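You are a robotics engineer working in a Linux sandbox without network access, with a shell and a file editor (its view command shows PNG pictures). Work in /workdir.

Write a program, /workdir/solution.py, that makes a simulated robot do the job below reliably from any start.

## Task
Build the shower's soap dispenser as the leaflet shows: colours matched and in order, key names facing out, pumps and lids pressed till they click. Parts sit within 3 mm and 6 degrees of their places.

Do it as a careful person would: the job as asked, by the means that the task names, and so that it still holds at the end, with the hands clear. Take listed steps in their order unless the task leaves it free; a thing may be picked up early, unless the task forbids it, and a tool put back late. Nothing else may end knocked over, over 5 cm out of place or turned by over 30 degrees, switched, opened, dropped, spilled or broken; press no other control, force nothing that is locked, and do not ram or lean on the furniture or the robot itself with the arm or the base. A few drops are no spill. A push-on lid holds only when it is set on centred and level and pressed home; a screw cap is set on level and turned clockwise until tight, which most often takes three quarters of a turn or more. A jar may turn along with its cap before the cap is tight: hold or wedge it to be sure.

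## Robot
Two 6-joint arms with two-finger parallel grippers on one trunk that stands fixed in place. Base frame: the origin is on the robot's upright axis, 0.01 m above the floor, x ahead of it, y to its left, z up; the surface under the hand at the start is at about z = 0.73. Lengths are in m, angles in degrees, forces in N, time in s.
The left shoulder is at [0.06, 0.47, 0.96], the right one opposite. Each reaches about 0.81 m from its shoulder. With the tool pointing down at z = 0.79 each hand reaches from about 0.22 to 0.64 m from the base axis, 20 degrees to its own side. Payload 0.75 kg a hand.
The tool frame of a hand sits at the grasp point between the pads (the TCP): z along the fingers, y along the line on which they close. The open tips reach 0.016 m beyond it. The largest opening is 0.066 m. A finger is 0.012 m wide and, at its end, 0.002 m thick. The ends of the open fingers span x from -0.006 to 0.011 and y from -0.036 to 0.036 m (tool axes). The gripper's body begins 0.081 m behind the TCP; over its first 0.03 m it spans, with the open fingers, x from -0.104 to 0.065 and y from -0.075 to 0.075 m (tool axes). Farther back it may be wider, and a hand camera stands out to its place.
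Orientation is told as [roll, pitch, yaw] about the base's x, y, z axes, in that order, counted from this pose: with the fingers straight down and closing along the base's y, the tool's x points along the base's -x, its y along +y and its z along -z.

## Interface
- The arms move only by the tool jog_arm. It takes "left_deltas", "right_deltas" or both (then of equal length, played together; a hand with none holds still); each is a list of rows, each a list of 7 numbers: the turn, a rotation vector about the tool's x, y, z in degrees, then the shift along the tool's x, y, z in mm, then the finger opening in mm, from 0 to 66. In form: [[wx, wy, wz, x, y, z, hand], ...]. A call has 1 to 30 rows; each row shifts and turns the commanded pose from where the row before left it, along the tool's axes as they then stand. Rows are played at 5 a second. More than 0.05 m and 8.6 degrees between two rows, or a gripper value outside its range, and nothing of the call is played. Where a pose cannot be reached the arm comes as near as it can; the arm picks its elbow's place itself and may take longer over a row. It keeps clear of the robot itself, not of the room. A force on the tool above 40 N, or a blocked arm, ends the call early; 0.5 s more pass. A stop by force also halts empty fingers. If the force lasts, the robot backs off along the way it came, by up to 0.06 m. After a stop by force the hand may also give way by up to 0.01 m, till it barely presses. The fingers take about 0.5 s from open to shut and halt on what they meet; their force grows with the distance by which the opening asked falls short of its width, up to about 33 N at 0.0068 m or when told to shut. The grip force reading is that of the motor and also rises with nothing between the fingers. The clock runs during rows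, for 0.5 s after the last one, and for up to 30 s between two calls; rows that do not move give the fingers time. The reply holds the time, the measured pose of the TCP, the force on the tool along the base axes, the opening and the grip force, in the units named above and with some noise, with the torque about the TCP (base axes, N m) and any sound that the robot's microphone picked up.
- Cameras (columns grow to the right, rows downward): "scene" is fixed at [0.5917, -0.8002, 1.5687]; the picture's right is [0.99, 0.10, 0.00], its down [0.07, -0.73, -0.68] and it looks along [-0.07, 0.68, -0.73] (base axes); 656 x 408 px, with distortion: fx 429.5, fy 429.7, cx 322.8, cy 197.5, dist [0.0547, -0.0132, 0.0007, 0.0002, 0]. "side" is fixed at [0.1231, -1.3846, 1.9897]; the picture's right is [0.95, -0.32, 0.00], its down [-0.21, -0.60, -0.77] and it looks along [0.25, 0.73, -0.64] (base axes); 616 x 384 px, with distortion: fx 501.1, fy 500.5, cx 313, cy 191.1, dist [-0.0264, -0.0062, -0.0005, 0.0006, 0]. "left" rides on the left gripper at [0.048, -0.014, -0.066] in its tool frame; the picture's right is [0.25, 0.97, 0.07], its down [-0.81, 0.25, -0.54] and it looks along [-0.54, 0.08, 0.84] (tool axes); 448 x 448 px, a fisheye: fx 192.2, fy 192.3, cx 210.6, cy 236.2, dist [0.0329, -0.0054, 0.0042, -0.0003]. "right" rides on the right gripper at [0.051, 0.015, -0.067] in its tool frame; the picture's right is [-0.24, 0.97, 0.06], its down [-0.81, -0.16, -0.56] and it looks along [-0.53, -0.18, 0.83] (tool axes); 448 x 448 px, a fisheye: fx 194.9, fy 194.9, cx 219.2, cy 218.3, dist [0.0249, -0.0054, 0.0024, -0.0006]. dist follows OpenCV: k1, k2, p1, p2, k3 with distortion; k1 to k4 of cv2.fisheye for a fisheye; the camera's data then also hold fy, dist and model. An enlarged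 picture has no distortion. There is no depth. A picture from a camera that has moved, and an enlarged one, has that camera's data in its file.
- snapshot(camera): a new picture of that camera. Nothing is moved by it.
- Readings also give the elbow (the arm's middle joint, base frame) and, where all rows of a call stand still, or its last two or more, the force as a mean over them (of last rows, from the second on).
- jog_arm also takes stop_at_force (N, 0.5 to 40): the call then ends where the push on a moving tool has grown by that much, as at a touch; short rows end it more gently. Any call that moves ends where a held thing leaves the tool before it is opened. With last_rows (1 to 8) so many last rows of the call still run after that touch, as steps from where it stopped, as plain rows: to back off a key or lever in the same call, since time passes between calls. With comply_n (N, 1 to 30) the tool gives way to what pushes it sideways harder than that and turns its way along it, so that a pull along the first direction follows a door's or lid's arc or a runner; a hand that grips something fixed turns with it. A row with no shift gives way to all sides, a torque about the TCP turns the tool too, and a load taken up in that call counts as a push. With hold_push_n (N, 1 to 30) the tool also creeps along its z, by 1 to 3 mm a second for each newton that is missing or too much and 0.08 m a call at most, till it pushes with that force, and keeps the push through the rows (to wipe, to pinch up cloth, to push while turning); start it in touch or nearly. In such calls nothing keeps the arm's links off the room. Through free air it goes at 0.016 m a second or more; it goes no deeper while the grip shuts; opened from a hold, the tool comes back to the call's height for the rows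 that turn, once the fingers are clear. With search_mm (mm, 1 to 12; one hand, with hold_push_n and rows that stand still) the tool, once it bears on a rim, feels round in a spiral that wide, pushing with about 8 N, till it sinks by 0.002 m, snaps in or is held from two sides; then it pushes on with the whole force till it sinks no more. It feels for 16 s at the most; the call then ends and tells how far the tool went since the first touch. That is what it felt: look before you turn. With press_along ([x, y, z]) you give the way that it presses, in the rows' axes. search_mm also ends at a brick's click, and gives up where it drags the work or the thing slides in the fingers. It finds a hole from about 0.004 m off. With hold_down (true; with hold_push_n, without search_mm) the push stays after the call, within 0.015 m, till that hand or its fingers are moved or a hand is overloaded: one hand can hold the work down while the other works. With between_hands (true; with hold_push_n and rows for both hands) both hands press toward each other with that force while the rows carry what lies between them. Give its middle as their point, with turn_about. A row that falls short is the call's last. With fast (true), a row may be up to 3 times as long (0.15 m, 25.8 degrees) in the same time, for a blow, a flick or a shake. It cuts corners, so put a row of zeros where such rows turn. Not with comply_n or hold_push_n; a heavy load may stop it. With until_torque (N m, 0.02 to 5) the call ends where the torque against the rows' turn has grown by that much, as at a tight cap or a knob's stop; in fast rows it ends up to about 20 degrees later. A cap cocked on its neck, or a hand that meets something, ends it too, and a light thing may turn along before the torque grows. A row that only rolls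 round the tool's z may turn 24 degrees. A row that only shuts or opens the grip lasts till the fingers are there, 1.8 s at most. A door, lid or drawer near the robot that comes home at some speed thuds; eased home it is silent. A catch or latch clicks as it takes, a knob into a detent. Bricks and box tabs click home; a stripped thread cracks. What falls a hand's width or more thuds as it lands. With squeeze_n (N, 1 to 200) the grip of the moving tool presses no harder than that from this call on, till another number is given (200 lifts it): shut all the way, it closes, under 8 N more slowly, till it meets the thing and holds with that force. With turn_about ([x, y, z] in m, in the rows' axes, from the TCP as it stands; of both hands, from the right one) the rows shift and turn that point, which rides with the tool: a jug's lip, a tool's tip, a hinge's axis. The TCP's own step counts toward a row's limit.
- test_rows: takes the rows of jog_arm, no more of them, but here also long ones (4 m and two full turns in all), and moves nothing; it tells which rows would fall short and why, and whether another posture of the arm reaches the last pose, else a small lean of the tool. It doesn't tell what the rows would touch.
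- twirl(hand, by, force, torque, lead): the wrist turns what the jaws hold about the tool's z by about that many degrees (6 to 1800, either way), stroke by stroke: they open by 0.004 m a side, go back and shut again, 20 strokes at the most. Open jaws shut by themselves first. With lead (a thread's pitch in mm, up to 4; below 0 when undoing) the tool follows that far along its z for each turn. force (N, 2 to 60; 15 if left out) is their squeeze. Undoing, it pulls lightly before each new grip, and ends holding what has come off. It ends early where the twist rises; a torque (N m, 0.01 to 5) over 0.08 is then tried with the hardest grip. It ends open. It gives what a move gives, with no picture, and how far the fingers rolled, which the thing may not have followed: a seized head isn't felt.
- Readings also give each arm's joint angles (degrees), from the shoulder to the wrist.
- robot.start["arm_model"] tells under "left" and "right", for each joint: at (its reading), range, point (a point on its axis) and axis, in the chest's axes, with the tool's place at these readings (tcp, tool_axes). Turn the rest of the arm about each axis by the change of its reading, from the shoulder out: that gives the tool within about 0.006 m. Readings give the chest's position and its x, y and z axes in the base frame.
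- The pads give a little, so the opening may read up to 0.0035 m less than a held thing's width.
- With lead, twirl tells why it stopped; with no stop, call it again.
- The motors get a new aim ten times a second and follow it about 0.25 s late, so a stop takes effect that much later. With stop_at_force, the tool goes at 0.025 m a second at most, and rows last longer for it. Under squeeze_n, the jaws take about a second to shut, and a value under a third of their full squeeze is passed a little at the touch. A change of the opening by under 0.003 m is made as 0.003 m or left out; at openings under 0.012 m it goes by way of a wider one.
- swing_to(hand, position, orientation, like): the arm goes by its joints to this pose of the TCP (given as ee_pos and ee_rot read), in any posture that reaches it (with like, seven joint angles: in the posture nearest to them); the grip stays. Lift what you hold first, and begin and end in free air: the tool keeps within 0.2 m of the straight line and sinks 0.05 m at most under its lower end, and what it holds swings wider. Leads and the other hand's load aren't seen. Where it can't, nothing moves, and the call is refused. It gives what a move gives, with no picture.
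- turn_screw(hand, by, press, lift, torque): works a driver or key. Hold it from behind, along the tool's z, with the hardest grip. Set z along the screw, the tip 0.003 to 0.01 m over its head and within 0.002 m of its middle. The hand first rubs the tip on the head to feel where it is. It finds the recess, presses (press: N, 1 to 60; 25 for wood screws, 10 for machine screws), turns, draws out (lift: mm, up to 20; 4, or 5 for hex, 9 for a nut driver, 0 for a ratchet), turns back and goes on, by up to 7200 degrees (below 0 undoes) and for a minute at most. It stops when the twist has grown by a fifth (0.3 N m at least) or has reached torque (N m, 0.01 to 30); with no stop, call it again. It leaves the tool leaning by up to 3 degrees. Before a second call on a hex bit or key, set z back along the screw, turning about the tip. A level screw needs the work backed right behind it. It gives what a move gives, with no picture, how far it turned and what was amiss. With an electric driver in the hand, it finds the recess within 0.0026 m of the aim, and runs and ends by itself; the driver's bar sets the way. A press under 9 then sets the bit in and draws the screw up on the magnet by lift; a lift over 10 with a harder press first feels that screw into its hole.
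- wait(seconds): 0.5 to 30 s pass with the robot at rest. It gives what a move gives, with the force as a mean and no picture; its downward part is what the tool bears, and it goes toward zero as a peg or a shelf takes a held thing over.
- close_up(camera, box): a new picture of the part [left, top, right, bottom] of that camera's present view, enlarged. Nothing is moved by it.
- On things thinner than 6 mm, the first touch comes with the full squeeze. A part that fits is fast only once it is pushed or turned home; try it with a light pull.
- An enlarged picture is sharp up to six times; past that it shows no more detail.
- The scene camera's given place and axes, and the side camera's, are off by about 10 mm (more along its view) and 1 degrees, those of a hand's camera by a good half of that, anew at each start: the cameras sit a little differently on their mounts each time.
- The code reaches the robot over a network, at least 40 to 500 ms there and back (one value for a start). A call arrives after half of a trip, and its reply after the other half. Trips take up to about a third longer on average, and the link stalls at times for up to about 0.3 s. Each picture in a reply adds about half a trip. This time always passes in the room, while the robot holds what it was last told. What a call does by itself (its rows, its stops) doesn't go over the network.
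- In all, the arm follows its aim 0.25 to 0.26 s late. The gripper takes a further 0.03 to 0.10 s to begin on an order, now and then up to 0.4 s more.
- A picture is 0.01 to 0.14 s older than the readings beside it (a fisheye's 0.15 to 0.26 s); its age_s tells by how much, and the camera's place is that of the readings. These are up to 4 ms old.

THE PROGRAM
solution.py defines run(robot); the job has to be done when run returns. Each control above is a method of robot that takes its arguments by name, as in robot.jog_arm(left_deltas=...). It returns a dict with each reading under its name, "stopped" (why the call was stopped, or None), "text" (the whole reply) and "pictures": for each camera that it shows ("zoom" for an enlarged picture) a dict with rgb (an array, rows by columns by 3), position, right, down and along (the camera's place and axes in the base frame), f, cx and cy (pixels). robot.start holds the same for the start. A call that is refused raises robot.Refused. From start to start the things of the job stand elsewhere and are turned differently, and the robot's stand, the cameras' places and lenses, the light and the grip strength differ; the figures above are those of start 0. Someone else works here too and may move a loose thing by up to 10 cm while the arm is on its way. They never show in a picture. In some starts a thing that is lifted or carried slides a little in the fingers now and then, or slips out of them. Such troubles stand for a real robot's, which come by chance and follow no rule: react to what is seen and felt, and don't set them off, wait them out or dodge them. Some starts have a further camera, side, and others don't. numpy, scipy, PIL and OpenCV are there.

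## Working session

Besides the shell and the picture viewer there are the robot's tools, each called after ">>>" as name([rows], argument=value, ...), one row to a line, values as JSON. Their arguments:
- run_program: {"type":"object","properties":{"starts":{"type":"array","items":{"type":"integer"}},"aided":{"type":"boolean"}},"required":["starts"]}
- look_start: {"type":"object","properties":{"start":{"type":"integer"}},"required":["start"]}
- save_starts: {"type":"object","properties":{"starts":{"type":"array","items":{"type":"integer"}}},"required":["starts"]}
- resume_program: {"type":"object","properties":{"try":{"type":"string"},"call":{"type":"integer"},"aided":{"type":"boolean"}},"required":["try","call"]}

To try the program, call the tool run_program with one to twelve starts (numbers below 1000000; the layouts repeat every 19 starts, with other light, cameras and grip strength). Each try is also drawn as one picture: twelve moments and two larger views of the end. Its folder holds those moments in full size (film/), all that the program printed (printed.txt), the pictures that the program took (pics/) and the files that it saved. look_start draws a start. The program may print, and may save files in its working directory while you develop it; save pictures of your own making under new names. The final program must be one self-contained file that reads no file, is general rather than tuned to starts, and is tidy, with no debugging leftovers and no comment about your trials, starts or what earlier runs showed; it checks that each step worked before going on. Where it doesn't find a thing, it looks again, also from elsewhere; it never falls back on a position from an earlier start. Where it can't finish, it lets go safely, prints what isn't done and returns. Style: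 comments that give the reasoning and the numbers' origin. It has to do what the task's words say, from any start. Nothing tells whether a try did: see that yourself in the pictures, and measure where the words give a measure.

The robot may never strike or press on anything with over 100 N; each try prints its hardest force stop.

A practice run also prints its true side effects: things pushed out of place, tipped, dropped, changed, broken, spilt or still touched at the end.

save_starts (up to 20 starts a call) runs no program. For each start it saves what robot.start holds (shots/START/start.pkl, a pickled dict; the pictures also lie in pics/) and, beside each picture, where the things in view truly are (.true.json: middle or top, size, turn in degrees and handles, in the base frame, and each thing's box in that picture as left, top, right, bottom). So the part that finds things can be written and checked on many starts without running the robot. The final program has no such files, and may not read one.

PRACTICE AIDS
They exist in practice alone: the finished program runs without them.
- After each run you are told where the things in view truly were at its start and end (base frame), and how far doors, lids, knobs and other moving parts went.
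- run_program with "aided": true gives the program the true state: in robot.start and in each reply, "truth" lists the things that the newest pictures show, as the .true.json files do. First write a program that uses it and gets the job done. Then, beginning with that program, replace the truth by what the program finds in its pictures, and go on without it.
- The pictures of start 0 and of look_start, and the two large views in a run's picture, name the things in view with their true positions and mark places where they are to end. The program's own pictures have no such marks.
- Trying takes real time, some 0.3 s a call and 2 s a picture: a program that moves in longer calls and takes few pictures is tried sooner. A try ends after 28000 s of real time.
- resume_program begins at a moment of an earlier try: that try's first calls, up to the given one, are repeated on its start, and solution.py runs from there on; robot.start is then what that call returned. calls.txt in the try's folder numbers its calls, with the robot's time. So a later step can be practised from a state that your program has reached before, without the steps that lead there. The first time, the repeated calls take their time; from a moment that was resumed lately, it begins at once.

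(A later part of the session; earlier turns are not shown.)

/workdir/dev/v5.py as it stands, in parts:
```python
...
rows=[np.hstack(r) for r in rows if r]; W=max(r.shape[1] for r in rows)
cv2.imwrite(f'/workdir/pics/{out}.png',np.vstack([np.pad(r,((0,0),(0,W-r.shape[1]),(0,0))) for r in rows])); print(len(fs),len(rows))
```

>>> run_program(starts=[181,182,185,186,187,188,189,190,191,192,193,194])

```text
start 181: the program ran to its end; ended at 2480 s after 1286 calls; force stops 0; side effects: none; picture: runs/049_start181/film.png
truly, at the start (base frame, m): check valve middle [0.579, 0.067, 0.748], turned -127.0 degrees; green push key middle [0.689, 0.678, 0.754], turned -6.0 degrees; green soap tank middle [0.631, 0.348, 0.781], turned -104.0 degrees; filling strainer middle [0.641, 0.262, 0.754], turned -105.0 degrees; check valve middle [0.417, 0.045, 0.748], turned 90.0 degrees; orange push key middle [0.436, 0.39, 0.754], turned -123.0 degrees; orange soap tank middle [0.425, 0.701, 0.781], turned 13.0 degrees; filling strainer middle [0.352, 0.431, 0.754], turned -33.0 degrees; check valve middle [0.305, 0.041, 0.748], turned -17.0 degrees; purple push key middle [0.569, 0.687, 0.754], turned 15.0 degrees; purple soap tank middle [0.53, 0.52, 0.781], turned -12.0 degrees; filling strainer middle [0.482, 0.016, 0.754], turned -36.0 degrees; lock bar middle [0.352, 0.246, 0.742], turned -96.0 degrees; soap pump middle [0.468, -0.091, 0.754], turned -57.0 degrees; green tank lid middle [0.448, 0.53, 0.75], turned 76.0 degrees; soap pump middle [0.612, 0.129, 0.754], turned -103.0 degrees
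truly, at the end (base frame, m): check valve middle [0.474, 0.149, 0.82], turned -120.0 degrees; green push key middle [0.455, 0.305, 0.794], turned -97.0 degrees; green soap tank middle [0.494, 0.3, 0.851], turned -168.0 degrees; filling strainer middle [0.483, 0.225, 0.894], turned -123.0 degrees; check valve middle [0.483, 0.225, 0.82], turned 60.0 degrees; orange push key middle [0.444, 0.229, 0.794], turned -97.0 degrees; orange soap tank middle [0.483, 0.225, 0.851], turned -74.0 degrees; filling strainer middle [0.494, 0.301, 0.894], turned -62.0 degrees; check valve middle [0.493, 0.301, 0.82], turned -25.0 degrees; purple push key middle [0.435, 0.154, 0.794], turned -98.0 degrees; purple soap tank middle [0.474, 0.149, 0.851], turned -77.0 degrees; filling strainer middle [0.473, 0.149, 0.894], turned -34.0 degrees; lock bar middle [0.484, 0.224, 0.924], turned -98.0 degrees; soap pump middle [0.473, 0.149, 0.793], turned 157.0 degrees; green tank lid middle [0.494, 0.3, 0.902], turned 109.0 degrees; soap pump middle [0.493, 0.3, 0.793], turned -152.0 degrees
Done: the dispenser is built.

start 182: the program ran to its end; ended at 2096 s after 1145 calls; force stops 0; side effects: none; picture: runs/049_start182/film.png
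truly, at the start (base frame, m): check valve middle [0.473, -0.017, 0.753], turned 161.0 degrees; green push key middle [0.47, 0.687, 0.759], turned -66.0 degrees; green soap tank middle [0.632, 0.697, 0.786], turned -68.0 degrees; filling strainer middle [0.344, 0.202, 0.759], turned 113.0 degrees; check valve middle [0.384, 0.077, 0.753], turned 89.0 degrees; orange push key middle [0.522, 0.465, 0.759], turned -150.0 degrees; orange soap tank middle [0.252, 0.672, 0.786], turned 151.0 degrees; filling strainer middle [0.36, -0.272, 0.759], turned 48.0 degrees; check valve middle [0.29, -0.163, 0.753], turned 86.0 degrees; purple push key middle [0.62, 0.057, 0.759], turned -150.0 degrees; purple soap tank middle [0.638, 0.452, 0.786], turned 48.0 degrees; filling strainer middle [0.45, 0.548, 0.759], turned -117.0 degrees; lock bar middle [0.6, 0.27, 0.747], turned 104.0 degrees; soap pump middle [0.35, 0.116, 0.759], turned 33.0 degrees; green tank lid middle [0.349, 0.46, 0.755], turned 87.0 degrees; soap pump middle [0.589, 0.612, 0.759], turned -55.0 degrees
truly, at the end (base frame, m): check valve middle [0.457, 0.187, 0.826], turned 175.0 degrees; green push key middle [0.413, 0.339, 0.8], turned -88.0 degrees; green soap tank middle [0.452, 0.341, 0.857], turned -147.0 degrees; filling strainer middle [0.456, 0.187, 0.9], turned 106.0 degrees; check valve middle [0.454, 0.264, 0.826], turned 112.0 degrees; orange push key middle [0.415, 0.263, 0.8], turned -88.0 degrees; orange soap tank middle [0.454, 0.264, 0.857], turned 53.0 degrees; filling strainer middle [0.454, 0.264, 0.9], turned 150.0 degrees; check valve middle [0.452, 0.341, 0.826], turned -170.0 degrees; purple push key middle [0.418, 0.185, 0.8], turned -88.0 degrees; purple soap tank middle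 [0.457, 0.187, 0.857], turned 1.0 degrees; filling strainer middle [0.452, 0.34, 0.9], turned -176.0 degrees; lock bar middle [0.455, 0.264, 0.93], turned 92.0 degrees; soap pump middle [0.457, 0.187, 0.798], turned 162.0 degrees; green tank lid middle [0.452, 0.341, 0.907], turned 47.0 degrees; soap pump middle [0.455, 0.264, 0.798], turned -146.0 degrees
Done: the dispenser is built.

start 185: the program ran to its end; ended at 2276 s after 1234 calls; force stops 0; side effects: none; picture: runs/049_start185/film.png
truly, at the start (base frame, m): check valve middle [0.474, -0.131, 0.744], turned 83.0 degrees; green push key middle [0.264, 0.394, 0.751], turned -113.0 degrees; green soap tank middle [0.618, 0.543, 0.779], turned -91.0 degrees; filling strainer middle [0.501, -0.294, 0.751], turned 0.0 degrees; check valve middle [0.386, 0.055, 0.744], turned 26.0 degrees; orange push key middle [0.59, 0.338, 0.751], turned 119.0 degrees; orange soap tank middle [0.43, 0.645, 0.779], turned -21.0 degrees; filling strainer middle [0.558, -0.113, 0.751], turned 10.0 degrees; check valve middle [0.547, 0.159, 0.744], turned 55.0 degrees; purple push key middle [0.565, 0.452, 0.751], turned -111.0 degrees; purple soap tank middle [0.385, 0.419, 0.779], turned 49.0 degrees; filling strainer middle [0.353, -0.113, 0.751], turned 168.0 degrees; lock bar middle [0.256, 0.165, 0.738], turned -81.0 degrees; soap pump middle [0.58, 0.061, 0.751], turned -20.0 degrees; green tank lid middle [0.476, -0.04, 0.746], turned 89.0 degrees; soap pump middle [0.349, 0.287, 0.751], turned -134.0 degrees
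truly, at the end (base frame, m): green push key middle [0.406, 0.222, 0.793], turned -83.0 degrees; green soap tank middle [0.447, 0.226, 0.852], turned -145.0 degrees; filling strainer middle [0.456, 0.148, 0.897], turned -45.0 degrees; orange push key middle [0.415, 0.143, 0.793], turned -84.0 degrees; orange soap tank middle [0.455, 0.148, 0.852], turned -105.0 degrees; filling strainer middle [0.464, 0.069, 0.897], turned -43.0 degrees; purple push key middle [0.424, 0.064, 0.793], turned -84.0 degrees; purple soap tank middle [0.464, 0.069, 0.852], turned 35.0 degrees; filling strainer middle [0.447, 0.225, 0.897], turned 154.0 degrees; lock bar middle [0.455, 0.147, 0.928], turned -84.0 degrees; soap pump middle [0.447, 0.227, 0.791], turned -154.0 degrees; green tank lid middle [0.447, 0.226, 0.904], turned 104.0 degrees; soap pump middle [0.464, 0.069, 0.791], turned 175.0 degrees; orange tank lid middle [0.455, 0.148, 0.904], turned 130.0 degrees; soap pump middle [0.455, 0.148, 0.791], turned -140.0 degrees; purple tank lid middle [0.464, 0.069, 0.904], turned 22.0 degrees
Done: the dispenser is built.

start 186: the program ran to its end; ended at 2393 s after 1149 calls; force stops 0; side effects: none; picture: runs/049_start186/film.png
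truly, at the start (base frame, m): check valve middle [0.274, -0.142, 0.762], turned -172.0 degrees; green push key middle [0.606, 0.531, 0.769], turned -71.0 degrees; green soap tank middle [0.583, 0.655, 0.795], turned 113.0 degrees; filling strainer middle [0.628, 0.151, 0.768], turned -109.0 degrees; check valve middle [0.649, 0.387, 0.762], turned -89.0 degrees; orange push key middle [0.462, -0.019, 0.769], turned -126.0 degrees; orange soap tank middle [0.624, 0.282, 0.795], turned -33.0 degrees; filling strainer middle [0.37, -0.006, 0.768], turned 177.0 degrees; check valve middle [0.57, 0.237, 0.762], turned 156.0 degrees; purple push key middle [0.557, -0.103, 0.769], turned 70.0 degrees; purple soap tank middle [0.392, 0.71, 0.795], turned 161.0 degrees; filling strainer middle [0.44, 0.558, 0.768], turned 31.0 degrees; lock bar middle [0.321, 0.265, 0.756], turned 88.0 degrees; soap pump middle [0.308, 0.073, 0.769], turned -125.0 degrees; green tank lid middle [0.621, 0.055, 0.764], turned -69.0 degrees; soap pump middle [0.531, -0.163, 0.769], turned 172.0 degrees
truly, at the end (base frame, m): check valve middle [0.478, 0.287, 0.834], turned -65.0 degrees; green push key middle [0.439, 0.291, 0.808], turned -95.0 degrees; green soap tank middle [0.477, 0.288, 0.865], turned 28.0 degrees; filling strainer middle [0.472, 0.213, 0.907], turned -114.0 degrees; check valve middle [0.465, 0.137, 0.834], turned -125.0 degrees; orange push key middle [0.433, 0.215, 0.808], turned -95.0 degrees; orange soap tank middle [0.472, 0.213, 0.865], turned -78.0 degrees; filling strainer middle [0.466, 0.138, 0.907], turned -168.0 degrees; purple push key middle [0.426, 0.14, 0.808], turned -95.0 degrees; purple soap tank middle [0.466, 0.138, 0.865], turned 65.0 degrees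; filling strainer middle [0.477, 0.288, 0.907], turned -35.0 degrees; lock bar middle [0.471, 0.213, 0.936], turned 85.0 degrees; soap pump middle [0.478, 0.288, 0.807], turned -145.0 degrees; green tank lid middle [0.477, 0.288, 0.914], turned -125.0 degrees; soap pump middle [0.471, 0.212, 0.807], turned -177.0 degrees; orange tank lid middle [0.472, 0.213, 0.914], turned -59.0 degrees
Done: the dispenser is built.

start 187: the program ran to its end; ended at 2641 s after 1272 calls; force stops 0; side effects: none; picture: runs/049_start187/film.png
truly, at the start (base frame, m): check valve middle [0.38, -0.435, 0.756], turned 80.0 degrees; green push key middle [0.664, 0.226, 0.763], turned -16.0 degrees; green soap tank middle [0.713, 0.117, 0.789], turned 150.0 degrees; filling strainer middle [0.622, -0.05, 0.762], turned 22.0 degrees; check valve middle [0.317, -0.16, 0.756], turned -111.0 degrees; orange push key middle [0.635, 0.331, 0.763], turned 123.0 degrees; orange soap tank middle [0.489, 0.285, 0.789], turned -21.0 degrees; filling strainer middle [0.48, 0.602, 0.762], turned -173.0 degrees; check valve middle [0.517, -0.318, 0.756], turned -157.0 degrees; purple push key middle [0.61, 0.142, 0.763], turned -164.0 degrees; purple soap tank middle [0.764, 0.276, 0.789], turned -121.0 degrees; filling strainer middle [0.549, -0.135, 0.762], turned 4.0 degrees; lock bar middle [0.353, 0.18, 0.75], turned 67.0 degrees; soap pump middle [0.552, 0.061, 0.763], turned -98.0 degrees; green tank lid middle [0.467, -0.273, 0.758], turned -73.0 degrees; soap pump middle [0.375, -0.283, 0.763], turned 95.0 degrees
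truly, at the end (base frame, m): green push key middle [0.457, 0.146, 0.804], turned -103.0 degrees; green soap tank middle [0.496, 0.137, 0.862], turned 66.0 degrees; orange push key middle [0.439, 0.07, 0.804], turned -103.0 degrees; orange soap tank middle [0.478, 0.061, 0.862], turned -55.0 degrees; filling strainer middle [0.495, 0.137, 0.905], turned 114.0 degrees; purple push key middle [0.421, -0.005, 0.804], turned -104.0 degrees; purple soap tank middle [0.46, -0.015, 0.862], turned 175.0 degrees; lock bar middle [0.477, 0.061, 0.936], turned -103.0 degrees; soap pump middle [0.46, -0.015, 0.802], turned 144.0 degrees; green tank lid middle [0.496, 0.137, 0.913], turned -48.0 degrees; soap pump middle [0.496, 0.137, 0.802], turned -143.0 degrees; orange tank lid middle [0.478, 0.061, 0.913], turned -170.0 degrees; soap pump middle [0.478, 0.061, 0.802], turned -173.0 degrees; purple tank lid middle [0.46, -0.015, 0.913], turned -111.0 degrees
Done: the dispenser is built.

start 188: the program ran to its end; ended at 2606 s after 1459 calls; force stops 0; side effects: none; picture: runs/049_start188/film.png
truly, at the start (base frame, m): check valve middle [0.362, -0.072, 0.758], turned -77.0 degrees; green push key middle [0.536, 0.225, 0.764], turned -176.0 degrees; green soap tank middle [0.46, 0.453, 0.79], turned -8.0 degrees; filling strainer middle [0.669, 0.365, 0.763], turned 92.0 degrees; check valve middle [0.253, -0.324, 0.758], turned -20.0 degrees; orange push key middle [0.385, -0.244, 0.764], turned 10.0 degrees; orange soap tank middle [0.313, 0.437, 0.79], turned 21.0 degrees; filling strainer middle [0.413, -0.088, 0.763], turned 60.0 degrees; check valve middle [0.493, 0.308, 0.758], turned -23.0 degrees; purple push key middle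 [0.347, -0.165, 0.764], turned -84.0 degrees; purple soap tank middle [0.622, 0.497, 0.79], turned -60.0 degrees; filling strainer middle [0.591, 0.352, 0.763], turned -89.0 degrees; lock bar middle [0.287, 0.04, 0.752], turned -93.0 degrees; soap pump middle [0.423, 0.607, 0.764], turned 28.0 degrees; green tank lid middle [0.462, -0.142, 0.76], turned -174.0 degrees; soap pump middle [0.513, 0.079, 0.764], turned -84.0 degrees
truly, at the end (base frame, m): check valve middle [0.449, 0.088, 0.828], turned -75.0 degrees; green push key middle [0.416, 0.163, 0.803], turned -93.0 degrees; green soap tank middle [0.455, 0.162, 0.858], turned -71.0 degrees; filling strainer middle [0.449, 0.087, 0.9], turned 60.0 degrees; check valve middle [0.445, 0.014, 0.828], turned 136.0 degrees; orange push key middle [0.412, 0.09, 0.803], turned -93.0 degrees; orange soap tank middle [0.45, 0.088, 0.858], turned -23.0 degrees; filling strainer middle [0.446, 0.014, 0.9], turned 116.0 degrees; check valve middle [0.454, 0.162, 0.828], turned -57.0 degrees; purple push key middle [0.408, 0.015, 0.803], turned -93.0 degrees; purple soap tank middle [0.446, 0.014, 0.858], turned -113.0 degrees; filling strainer middle [0.455, 0.161, 0.9], turned -132.0 degrees; lock bar middle [0.45, 0.088, 0.929], turned -93.0 degrees; soap pump middle [0.45, 0.087, 0.801], turned 121.0 degrees; green tank lid middle [0.455, 0.162, 0.907], turned -145.0 degrees; soap pump middle [0.454, 0.161, 0.801], turned 161.0 degrees
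Done: the dispenser is built.

start 189: the program ran to its end; ended at 2568 s after 1289 calls; force stops 0; side effects: none; picture: runs/049_start189/film.png
truly, at the start (base frame, m): check valve middle [0.42, -0.1, 0.758], turned -172.0 degrees; green push key middle [0.572, -0.332, 0.765], turned -66.0 degrees; green soap tank middle [0.662, 0.445, 0.791], turned 17.0 degrees; filling strainer middle [0.342, -0.065, 0.764], turned 58.0 degrees; check valve middle [0.533, 0.326, 0.758], turned -27.0 degrees; orange push key middle [0.488, 0.479, 0.765], turned 72.0 degrees; orange soap tank middle [0.531, 0.591, 0.791], turned 148.0 degrees; filling strainer middle [0.764, 0.418, 0.764], turned 101.0 degrees; check valve middle [0.368, -0.151, 0.758], turned 98.0 degrees; purple push key middle [0.602, 0.124, 0.765], turned -32.0 degrees; purple soap tank middle [0.592, 0.199, 0.791], turned 15.0 degrees; filling strainer middle [0.615, -0.095, 0.764], turned -79.0 degrees; lock bar middle [0.332, 0.268, 0.752], turned -92.0 degrees; soap pump middle [0.478, -0.053, 0.765], turned 138.0 degrees; green tank lid middle [0.432, 0.33, 0.76], turned -177.0 degrees; soap pump middle [0.612, 0.024, 0.765], turned -75.0 degrees
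truly, at the end (base frame, m): green push key middle [0.453, 0.23, 0.804], turned -96.0 degrees; green soap tank middle [0.491, 0.226, 0.861], turned -45.0 degrees; filling strainer middle [0.483, 0.151, 0.903], turned 81.0 degrees; check valve middle [0.491, 0.226, 0.83], turned -84.0 degrees; orange push key middle [0.445, 0.155, 0.804], turned -96.0 degrees; orange soap tank middle [0.484, 0.151, 0.861], turned 73.0 degrees; filling strainer middle [0.476, 0.076, 0.903], turned 35.0 degrees; purple push key middle [0.437, 0.079, 0.804], turned -96.0 degrees; purple soap tank middle [0.476, 0.075, 0.861], turned -51.0 degrees; filling strainer middle [0.491, 0.227, 0.903], turned -11.0 degrees; lock bar middle [0.483, 0.15, 0.933], turned -96.0 degrees; soap pump middle [0.483, 0.15, 0.802], turned -107.0 degrees; green tank lid middle [0.491, 0.226, 0.911], turned 63.0 degrees; soap pump middle [0.491, 0.226, 0.802], turned 155.0 degrees; orange tank lid middle [0.484, 0.151, 0.911], turned 41.0 degrees; soap pump middle [0.476, 0.075, 0.802], turned -166.0 degrees
Done: the dispenser is built.

start 190: the program ran to its end; ended at 3385 s after 1537 calls; force stops 0; side effects: none; picture: runs/049_start190/film.png
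truly, at the start (base frame, m): check valve middle [0.509, -0.376, 0.743], turned 137.0 degrees; green push key middle [0.731, -0.217, 0.749], turned -32.0 degrees; green soap tank middle [0.68, 0.129, 0.775], turned 11.0 degrees; filling strainer middle [0.661, -0.06, 0.749], turned -77.0 degrees; check valve middle [0.478, 0.133, 0.743], turned 5.0 degrees; orange push key middle [0.571, -0.405, 0.749], turned -166.0 degrees; orange soap tank middle [0.339, 0.461, 0.775], turned -77.0 degrees; filling strainer middle [0.518, 0.301, 0.749], turned 22.0 degrees; check valve middle [0.742, -0.31, 0.743], turned 40.0 degrees; purple push key middle [0.525, -0.251, 0.749], turned 19.0 degrees; purple soap tank middle [0.556, 0.178, 0.775], turned 2.0 degrees; filling strainer middle [0.748, -0.423, 0.749], turned -36.0 degrees; lock bar middle [0.452, -0.091, 0.737], turned -72.0 degrees; soap pump middle [0.457, 0.234, 0.749], turned -122.0 degrees; green tank lid middle [0.34, 0.127, 0.745], turned -88.0 degrees; soap pump middle [0.667, -0.138, 0.749], turned 157.0 degrees
truly, at the end (base frame, m): check valve middle [0.522, -0.006, 0.815], turned 117.0 degrees; green push key middle [0.466, 0.058, 0.789], turned -76.0 degrees; green soap tank middle [0.503, 0.068, 0.846], turned -48.0 degrees; filling strainer middle [0.541, -0.079, 0.888], turned -54.0 degrees; check valve middle [0.504, 0.068, 0.815], turned 102.0 degrees; orange push key middle [0.485, -0.015, 0.789], turned -76.0 degrees; orange soap tank middle [0.522, -0.005, 0.846], turned -54.0 degrees; filling strainer middle [0.503, 0.068, 0.888], turned 8.0 degrees; check valve middle [0.541, -0.079, 0.815], turned 36.0 degrees; purple push key middle [0.503, -0.089, 0.789], turned -76.0 degrees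; purple soap tank middle [0.541, -0.079, 0.846], turned 37.0 degrees; filling strainer middle [0.523, -0.005, 0.888], turned 7.0 degrees; lock bar middle [0.522, -0.006, 0.917], turned -76.0 degrees; soap pump middle [0.522, -0.006, 0.787], turned 175.0 degrees; green tank lid middle [0.503, 0.068, 0.895], turned -133.0 degrees; soap pump middle [0.541, -0.079, 0.787], turned 127.0 degrees
Done: the dispenser is built.

start 191: the program ran to its end; ended at 2082 s after 1142 calls; force stops 0; side effects: none; picture: runs/049_start191/film.png
truly, at the start (base frame, m): check valve middle [0.327, -0.052, 0.758], turned -176.0 degrees; green push key middle [0.329, 0.534, 0.764], turned -4.0 degrees; green soap tank middle [0.356, 0.692, 0.79], turned 151.0 degrees; filling strainer middle [0.442, 0.15, 0.764], turned 60.0 degrees; check valve middle [0.43, 0.069, 0.758], turned -33.0 degrees; orange push key middle [0.303, 0.1, 0.764], turned -124.0 degrees; orange soap tank middle [0.623, 0.353, 0.79], turned 110.0 degrees; filling strainer middle [0.564, 0.305, 0.764], turned -165.0 degrees; check valve middle [0.525, 0.268, 0.758], turned -115.0 degrees; purple push key middle [0.559, 0.445, 0.764], turned 165.0 degrees; purple soap tank middle [0.271, 0.575, 0.79], turned 39.0 degrees; filling strainer middle [0.368, 0.142, 0.764], turned -42.0 degrees; lock bar middle [0.302, 0.304, 0.752], turned 109.0 degrees; soap pump middle [0.532, 0.027, 0.764], turned 25.0 degrees; green tank lid middle [0.584, 0.677, 0.76], turned 122.0 degrees; soap pump middle [0.285, 0.667, 0.764], turned -7.0 degrees
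truly, at the end (base frame, m): check valve middle [0.449, 0.278, 0.828], turned -152.0 degrees; green push key middle [0.389, 0.419, 0.803], turned -81.0 degrees; green soap tank middle [0.427, 0.425, 0.859], turned 80.0 degrees; filling strainer middle [0.437, 0.351, 0.9], turned 89.0 degrees; check valve middle [0.438, 0.351, 0.828], turned -6.0 degrees; orange push key middle [0.4, 0.346, 0.803], turned -81.0 degrees; orange soap tank middle [0.438, 0.352, 0.859], turned 68.0 degrees; filling strainer middle [0.428, 0.425, 0.9], turned 165.0 degrees; check valve middle [0.427, 0.425, 0.828], turned -176.0 degrees; purple push key middle [0.412, 0.272, 0.803], turned -82.0 degrees; purple soap tank middle [0.449, 0.278, 0.859], turned -52.0 degrees; filling strainer middle [0.449, 0.279, 0.9], turned -43.0 degrees; lock bar middle [0.438, 0.351, 0.929], turned 99.0 degrees; soap pump middle [0.426, 0.425, 0.801], turned -156.0 degrees; green tank lid middle [0.427, 0.425, 0.907], turned 61.0 degrees; soap pump middle [0.449, 0.278, 0.801], turned 167.0 degrees
Done: the dispenser is built.

start 192: the program ran to its end; ended at 2636 s after 1323 calls; force stops 0; side effects: none; picture: runs/049_start192/film.png
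truly, at the start (base frame, m): check valve middle [0.299, -0.26, 0.753], turned -173.0 degrees; green push key middle [0.428, -0.353, 0.76], turned 79.0 degrees; green soap tank middle [0.36, 0.263, 0.787], turned -119.0 degrees; filling strainer middle [0.536, 0.025, 0.759], turned 42.0 degrees; check valve middle [0.415, -0.19, 0.753], turned 46.0 degrees; orange push key middle [0.574, -0.067, 0.76], turned 147.0 degrees; orange soap tank middle [0.405, 0.414, 0.787], turned 65.0 degrees; filling strainer middle [0.533, -0.165, 0.759], turned -23.0 degrees; check valve middle [0.643, -0.382, 0.753], turned -80.0 degrees; purple push key middle [0.55, -0.345, 0.76], turned -49.0 degrees; purple soap tank middle [0.432, 0.313, 0.787], turned 174.0 degrees; filling strainer middle [0.588, 0.276, 0.759], turned -76.0 degrees; lock bar middle [0.355, 0.002, 0.747], turned -83.0 degrees; soap pump middle [0.509, 0.256, 0.76], turned 6.0 degrees; green tank lid middle [0.329, -0.378, 0.755], turned 88.0 degrees; soap pump middle [0.437, -0.246, 0.76], turned -89.0 degrees
truly, at the end (base frame, m): check valve middle [0.449, -0.022, 0.827], turned -58.0 degrees; green push key middle [0.398, 0.131, 0.801], turned -86.0 degrees; green soap tank middle [0.437, 0.135, 0.859], turned -156.0 degrees; filling strainer middle [0.437, 0.134, 0.903], turned -164.0 degrees; orange push key middle [0.403, 0.054, 0.801], turned -86.0 degrees; orange soap tank middle [0.444, 0.057, 0.859], turned 30.0 degrees; filling strainer middle [0.449, -0.021, 0.903], turned 22.0 degrees; check valve middle [0.443, 0.057, 0.827], turned -45.0 degrees; purple push key middle [0.409, -0.024, 0.801], turned -86.0 degrees; purple soap tank middle [0.448, -0.021, 0.859], turned -172.0 degrees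; filling strainer middle [0.443, 0.057, 0.903], turned -102.0 degrees; lock bar middle [0.442, 0.057, 0.933], turned -86.0 degrees; soap pump middle [0.437, 0.134, 0.799], turned -137.0 degrees; green tank lid middle [0.437, 0.135, 0.91], turned 122.0 degrees; soap pump middle [0.449, -0.021, 0.799], turned 180.0 degrees; orange tank lid middle [0.444, 0.057, 0.91], turned -124.0 degrees
Done: the dispenser is built.

start 193: the program ran to its end; ended at 2428 s after 1221 calls; force stops 0; side effects: none; picture: runs/049_start193/film.png
truly, at the start (base frame, m): check valve middle [0.427, 0.162, 0.761], turned 174.0 degrees; green push key middle [0.502, -0.007, 0.767], turned 20.0 degrees; green soap tank middle [0.505, 0.336, 0.794], turned -20.0 degrees; filling strainer middle [0.583, 0.388, 0.767], turned -90.0 degrees; check valve middle [0.398, -0.21, 0.761], turned 9.0 degrees; orange push key middle [0.237, 0.758, 0.767], turned 39.0 degrees; orange soap tank middle [0.405, 0.821, 0.794], turned 177.0 degrees; filling strainer middle [0.355, 0.481, 0.767], turned 40.0 degrees; check valve middle [0.562, 0.118, 0.761], turned 109.0 degrees; purple push key middle [0.589, -0.107, 0.767], turned 74.0 degrees; purple soap tank middle [0.56, 0.626, 0.794], turned 126.0 degrees; filling strainer middle [0.378, 0.581, 0.767], turned 162.0 degrees; lock bar middle [0.292, 0.243, 0.755], turned 115.0 degrees; soap pump middle [0.58, -0.172, 0.767], turned 139.0 degrees; green tank lid middle [0.562, 0.037, 0.763], turned 96.0 degrees; soap pump middle [0.448, 0.563, 0.767], turned -72.0 degrees
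truly, at the end (base frame, m): check valve middle [0.418, 0.397, 0.833], turned -143.0 degrees; green push key middle [0.38, 0.388, 0.807], turned -77.0 degrees; green soap tank middle [0.418, 0.397, 0.864], turned -57.0 degrees; filling strainer middle [0.435, 0.322, 0.907], turned -107.0 degrees; check valve middle [0.435, 0.323, 0.833], turned 71.0 degrees; orange push key middle [0.397, 0.314, 0.807], turned -77.0 degrees; orange soap tank middle [0.435, 0.322, 0.864], turned 91.0 degrees; filling strainer middle [0.419, 0.397, 0.907], turned -68.0 degrees; check valve middle [0.452, 0.248, 0.833], turned 85.0 degrees; purple push key middle [0.414, 0.239, 0.807], turned -77.0 degrees; purple soap tank middle [0.452, 0.248, 0.864], turned 59.0 degrees; filling strainer middle [0.453, 0.248, 0.907], turned 96.0 degrees; lock bar middle [0.434, 0.322, 0.937], turned 103.0 degrees; soap pump middle [0.418, 0.397, 0.806], turned 119.0 degrees; green tank lid middle [0.418, 0.397, 0.915], turned 90.0 degrees; soap pump middle [0.452, 0.248, 0.806], turned 173.0 degrees
Done: the dispenser is built.

start 194: the program ran to its end; ended at 2685 s after 1466 calls; force stops 0; side effects: none; picture: runs/049_start194/film.png
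truly, at the start (base frame, m): check valve middle [0.579, -0.364, 0.748], turned -167.0 degrees; green push key middle [0.684, 0.327, 0.754], turned 129.0 degrees; green soap tank middle [0.446, 0.347, 0.78], turned -147.0 degrees; filling strainer middle [0.777, 0.461, 0.754], turned 7.0 degrees; check valve middle [0.413, 0.126, 0.748], turned 73.0 degrees; orange push key middle [0.469, -0.075, 0.754], turned -40.0 degrees; orange soap tank middle [0.477, 0.56, 0.78], turned 76.0 degrees; filling strainer middle [0.408, -0.245, 0.754], turned -11.0 degrees; check valve middle [0.689, 0.543, 0.748], turned 62.0 degrees; purple push key middle [0.566, -0.053, 0.754], turned 137.0 degrees; purple soap tank middle [0.615, 0.045, 0.78], turned 160.0 degrees; filling strainer middle [0.622, -0.138, 0.754], turned 132.0 degrees; lock bar middle [0.321, 0.075, 0.742], turned -102.0 degrees; soap pump middle [0.577, 0.325, 0.754], turned -39.0 degrees; green tank lid middle [0.504, 0.385, 0.75], turned -99.0 degrees; soap pump middle [0.41, -0.324, 0.754], turned -174.0 degrees
truly, at the end (base frame, m): check valve middle [0.51, 0.18, 0.818], turned -23.0 degrees; green push key middle [0.473, 0.184, 0.793], turned -97.0 degrees; green soap tank middle [0.511, 0.18, 0.848], turned 165.0 degrees; filling strainer middle [0.502, 0.106, 0.889], turned -60.0 degrees; orange push key middle [0.464, 0.111, 0.793], turned -97.0 degrees; orange soap tank middle [0.502, 0.107, 0.848], turned -1.0 degrees; filling strainer middle [0.511, 0.179, 0.889], turned -33.0 degrees; check valve middle [0.492, 0.033, 0.818], turned 5.0 degrees; purple push key middle [0.454, 0.038, 0.793], turned -98.0 degrees; purple soap tank middle [0.492, 0.033, 0.848], turned 132.0 degrees; filling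 strainer middle [0.493, 0.033, 0.889], turned 174.0 degrees; lock bar middle [0.501, 0.107, 0.918], turned -97.0 degrees; soap pump middle [0.511, 0.18, 0.791], turned -167.0 degrees; green tank lid middle [0.511, 0.18, 0.897], turned -127.0 degrees; soap pump middle [0.501, 0.106, 0.791], turned -155.0 degrees; orange tank lid middle [0.502, 0.107, 0.897], turned -40.0 degrees
Done: the dispenser is built.
```

```bash
cd /workdir && ls runs/049_start181 && tail -12 runs/049_start181/calls.txt | cut -c1-220; for r in runs/049_*; do echo $r $(grep -c snap\\b $r/calls.txt) $(grep -ci "left the tool" $r/calls.txt) $(grep -ci thud $r/calls.txt) $(grep -c " wait" $r/calls.txt); done
python - <<'EOF'
import glob,cv2,numpy as np
ims=[]
for r in sorted(glob.glob('/workdir/runs/049_*')):
    fs=sorted(glob.glob(r+'/pics/*_zoom.png'),key=lambda f:int(f.split('/')[-1].split('_')[0]))[-2:]
    im=np.hstack([cv2.resize(cv2.imread(f),(330,330),interpolation=cv2.INTER_AREA) for f in fs]); cv2.putText(im,r[-3:],(3,20),0,.7,(0,255,255),2); ims.append(im)
cv2.imwrite('/workdir/pics/end49.png',np.vstack([np.hstack(ims[i:i+3]) for i in range(0,12,3)]))
EOF
```

```text
calls.txt
film
film.png
pics
printed.txt
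solution.py
1275 2449.4 s jog_arm
1276 2451.1 s jog_arm
1277 2452.8 s jog_arm
1278 2455.3 s jog_arm
1279 2455.5 s close_up
1280 2455.9 s close_up
1281 2457.8 s swing_to
1282 2464.4 s jog_arm
1283 2467.8 s jog_arm
1284 2468.7 s swing_to
1285 2475.4 s jog_arm
1286 2479.5 s jog_arm
runs/049_start181 0 0 0 0
runs/049_start182 0 0 0 0
runs/049_start185 0 0 0 0
runs/049_start186 0 0 0 0
runs/049_start187 0 0 0 2
runs/049_start188 0 0 0 1
runs/049_start189 0 0 0 1
runs/049_start190 0 0 0 4
runs/049_start191 0 0 0 0
runs/049_start192 0 0 0 0
runs/049_start193 0 0 0 0
runs/049_start194 0 0 0 0
```

View /workdir/runs/049_start190/film.png

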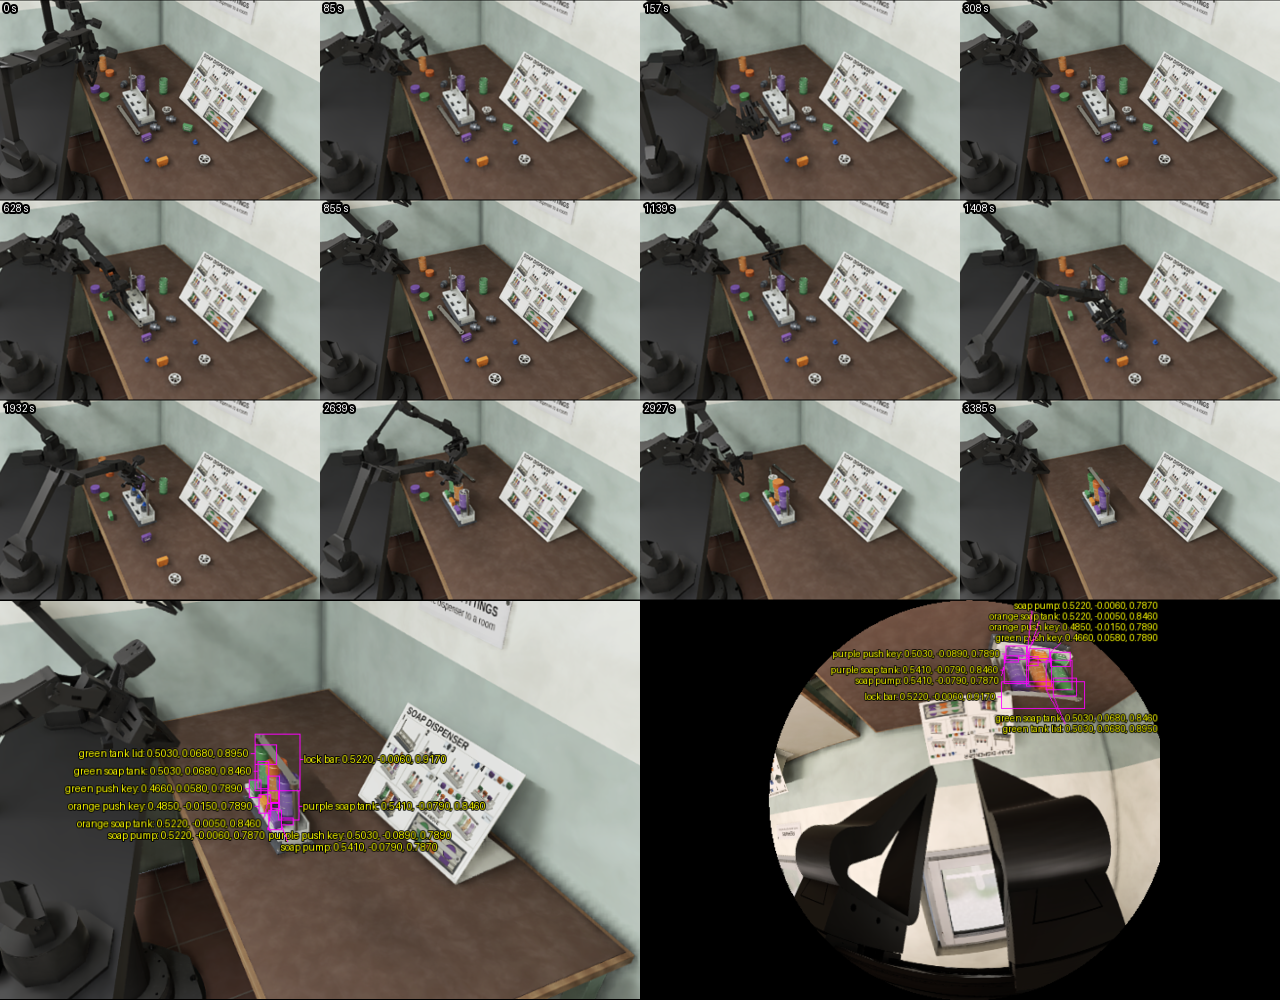

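View /workdir/pics/end49.png

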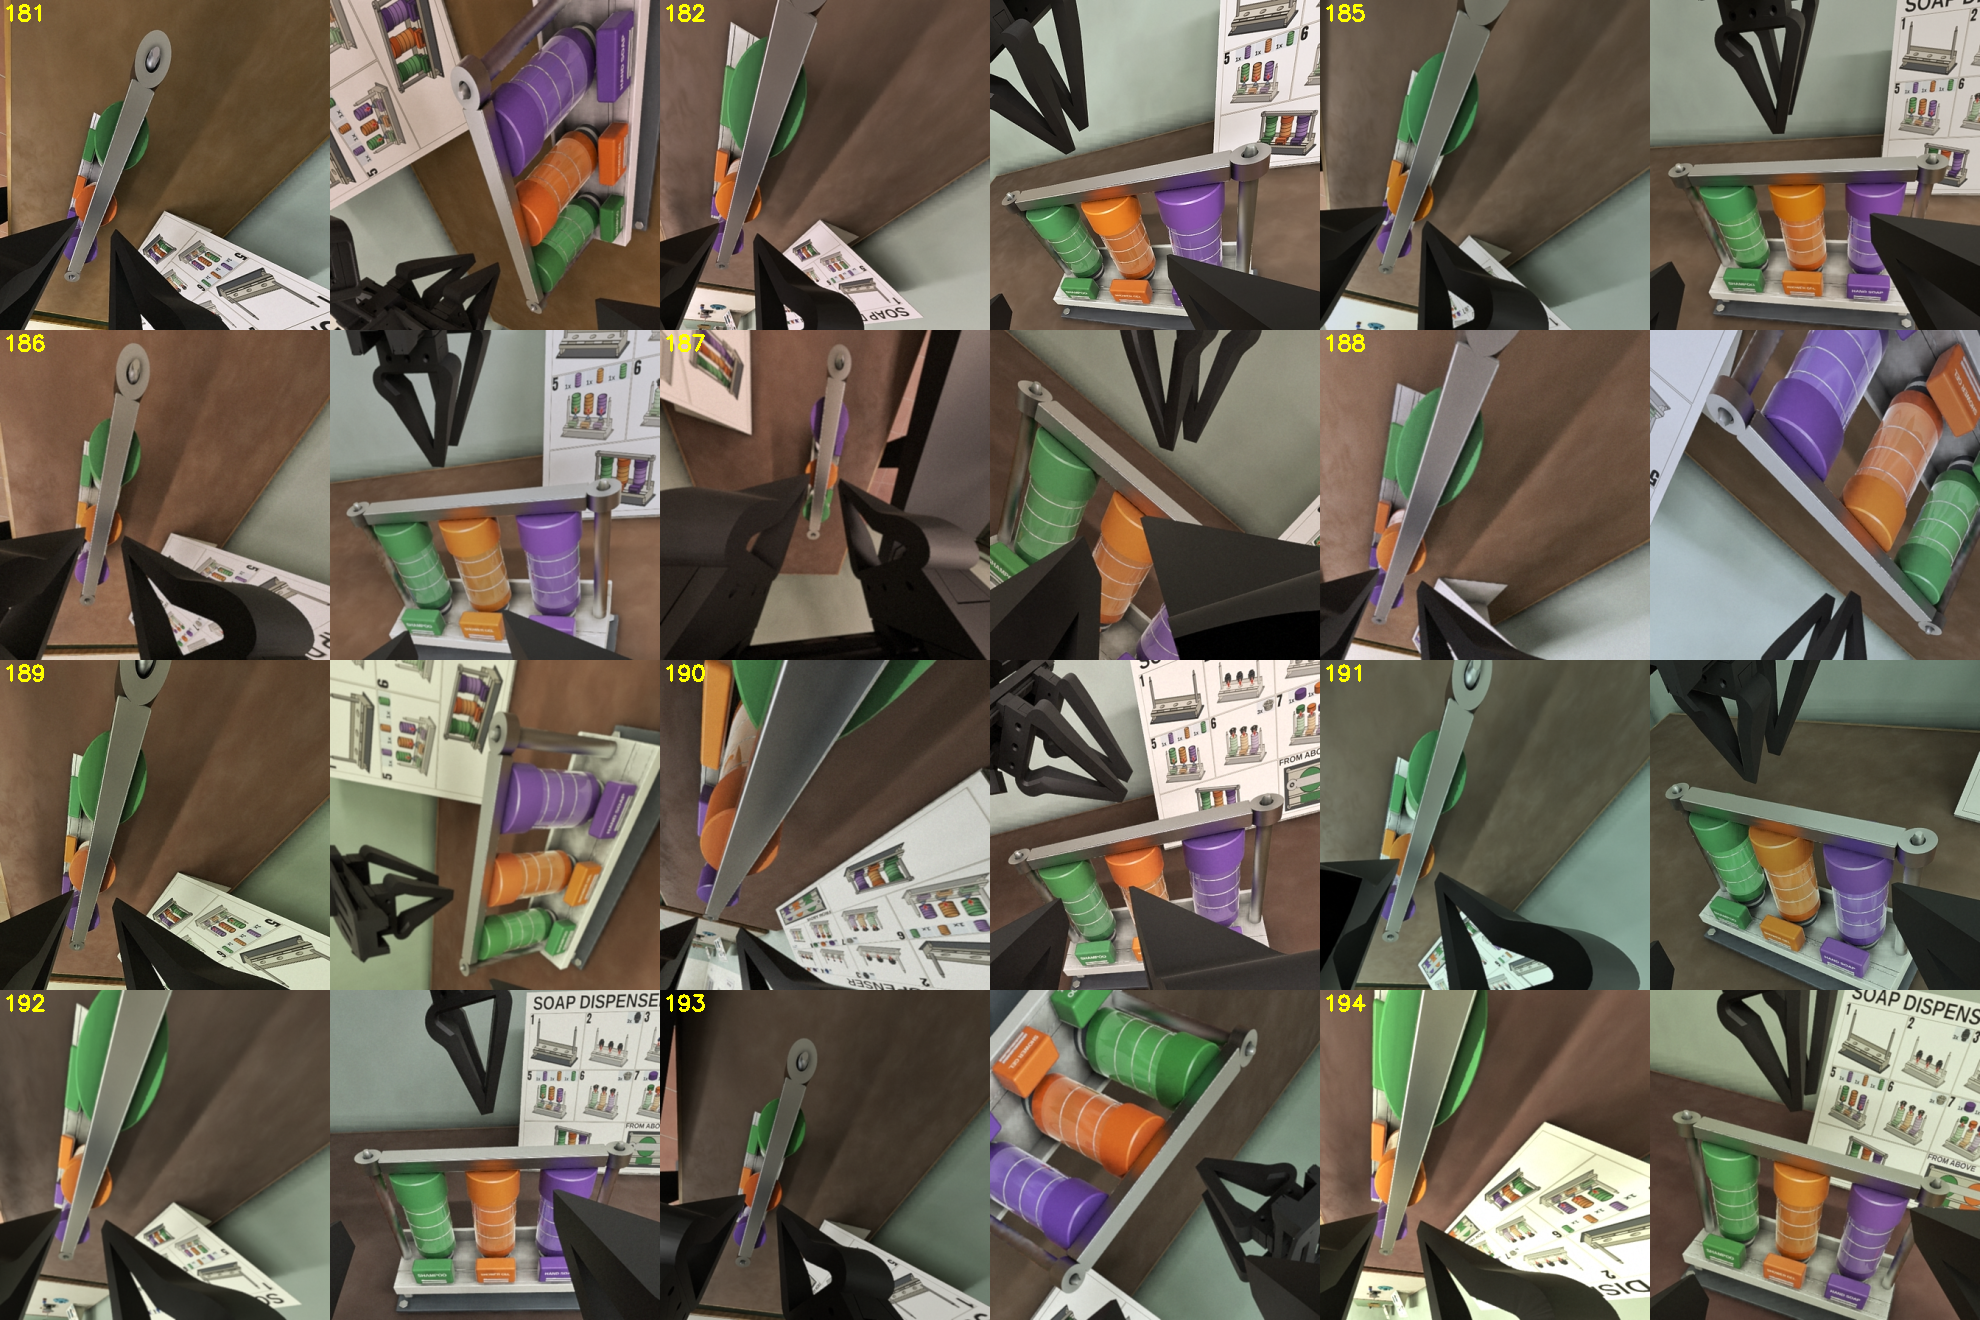

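```bash
cd /workdir && grep " wait" runs/049_*/calls.txt; for r in runs/049_*; do echo -n "$r scene snapshots at: "; ls $r/pics | grep "_scene.png" | sed 's/_.*//' | sort -n | tr '\n' ' '; echo; done
```

```text
runs/049_start187/calls.txt:1140 2365.2 s wait
runs/049_start187/calls.txt:1141 2366.9 s wait
runs/049_start188/calls.txt:796 1472.0 s wait
runs/049_start189/calls.txt:946 1909.5 s wait
runs/049_start190/calls.txt:1423 3085.3 s wait
runs/049_start190/calls.txt:1424 3087.1 s wait
runs/049_start190/calls.txt:1460 3189.3 s wait
runs/049_start190/calls.txt:1461 3191.1 s wait
runs/049_start181 scene snapshots at: 000 008 148 822 
runs/049_start182 scene snapshots at: 000 008 148 
runs/049_start185 scene snapshots at: 000 008 151 1085 
runs/049_start186 scene snapshots at: 000 007 151 
runs/049_start187 scene snapshots at: 000 009 162 224 1220 
runs/049_start188 scene snapshots at: 000 008 151 417 
runs/049_start189 scene snapshots at: 000 008 148 
runs/049_start190 scene snapshots at: 000 009 148 315 376 442 
runs/049_start191 scene snapshots at: 000 008 144 
runs/049_start192 scene snapshots at: 000 009 152 253 
runs/049_start193 scene snapshots at: 000 008 145 231 
runs/049_start194 scene snapshots at: 000 009 153 
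```

```bash
cd /workdir && cat > dev/v9.py <<'EOF'
# v9.py out size prefix start:a:b[:count] ... : one row of the program's own pictures for each stretch of calls
import sys,glob,cv2,numpy as np
out,h,pre=sys.argv[1],int(sys.argv[2]),sys.argv[3]; rows=[]; N=1960//h
for spec in sys.argv[4:]:
    s,a,b,*c=map(int,spec.split(':')); n=lambda f:int(f.split('/')[-1].split('_')[0])
    fs=sorted((f for f in glob.glob(f'/workdir/runs/{pre}_start{s}/pics/*.png') if a<=n(f)<=b),key=n)[-(c[0] if c else N):]
    ims=[]
    for f in fs:
        im=cv2.resize(cv2.imread(f),(h,h),interpolation=cv2.INTER_AREA); cv2.putText(im,f'{s} '+f.split('/')[-1][:-4],(3,14),0,.5,(0,255,255),1); ims.append(im)
    while len(ims)%N: ims.append(ims[0]*0)
    rows+=[np.hstack(ims[i:i+N]) for i in range(0,len(ims),N)]
cv2.imwrite(f'/workdir/pics/{out}.png',np.vstack(rows))
EOF
python dev/v9.py w1 245 049 187:1060:1141 187:1141:1180 188:740:800 189:890:950 190:1370:1428 190:1428:1470
python dev/v9.py w2 196 049 181:780:819 185:1030:1082 187:180:221 187:1170:1217 188:370:414 190:270:312 190:330:373 190:400:439 192:200:250 193:190:228
```

```text
(no output)
```

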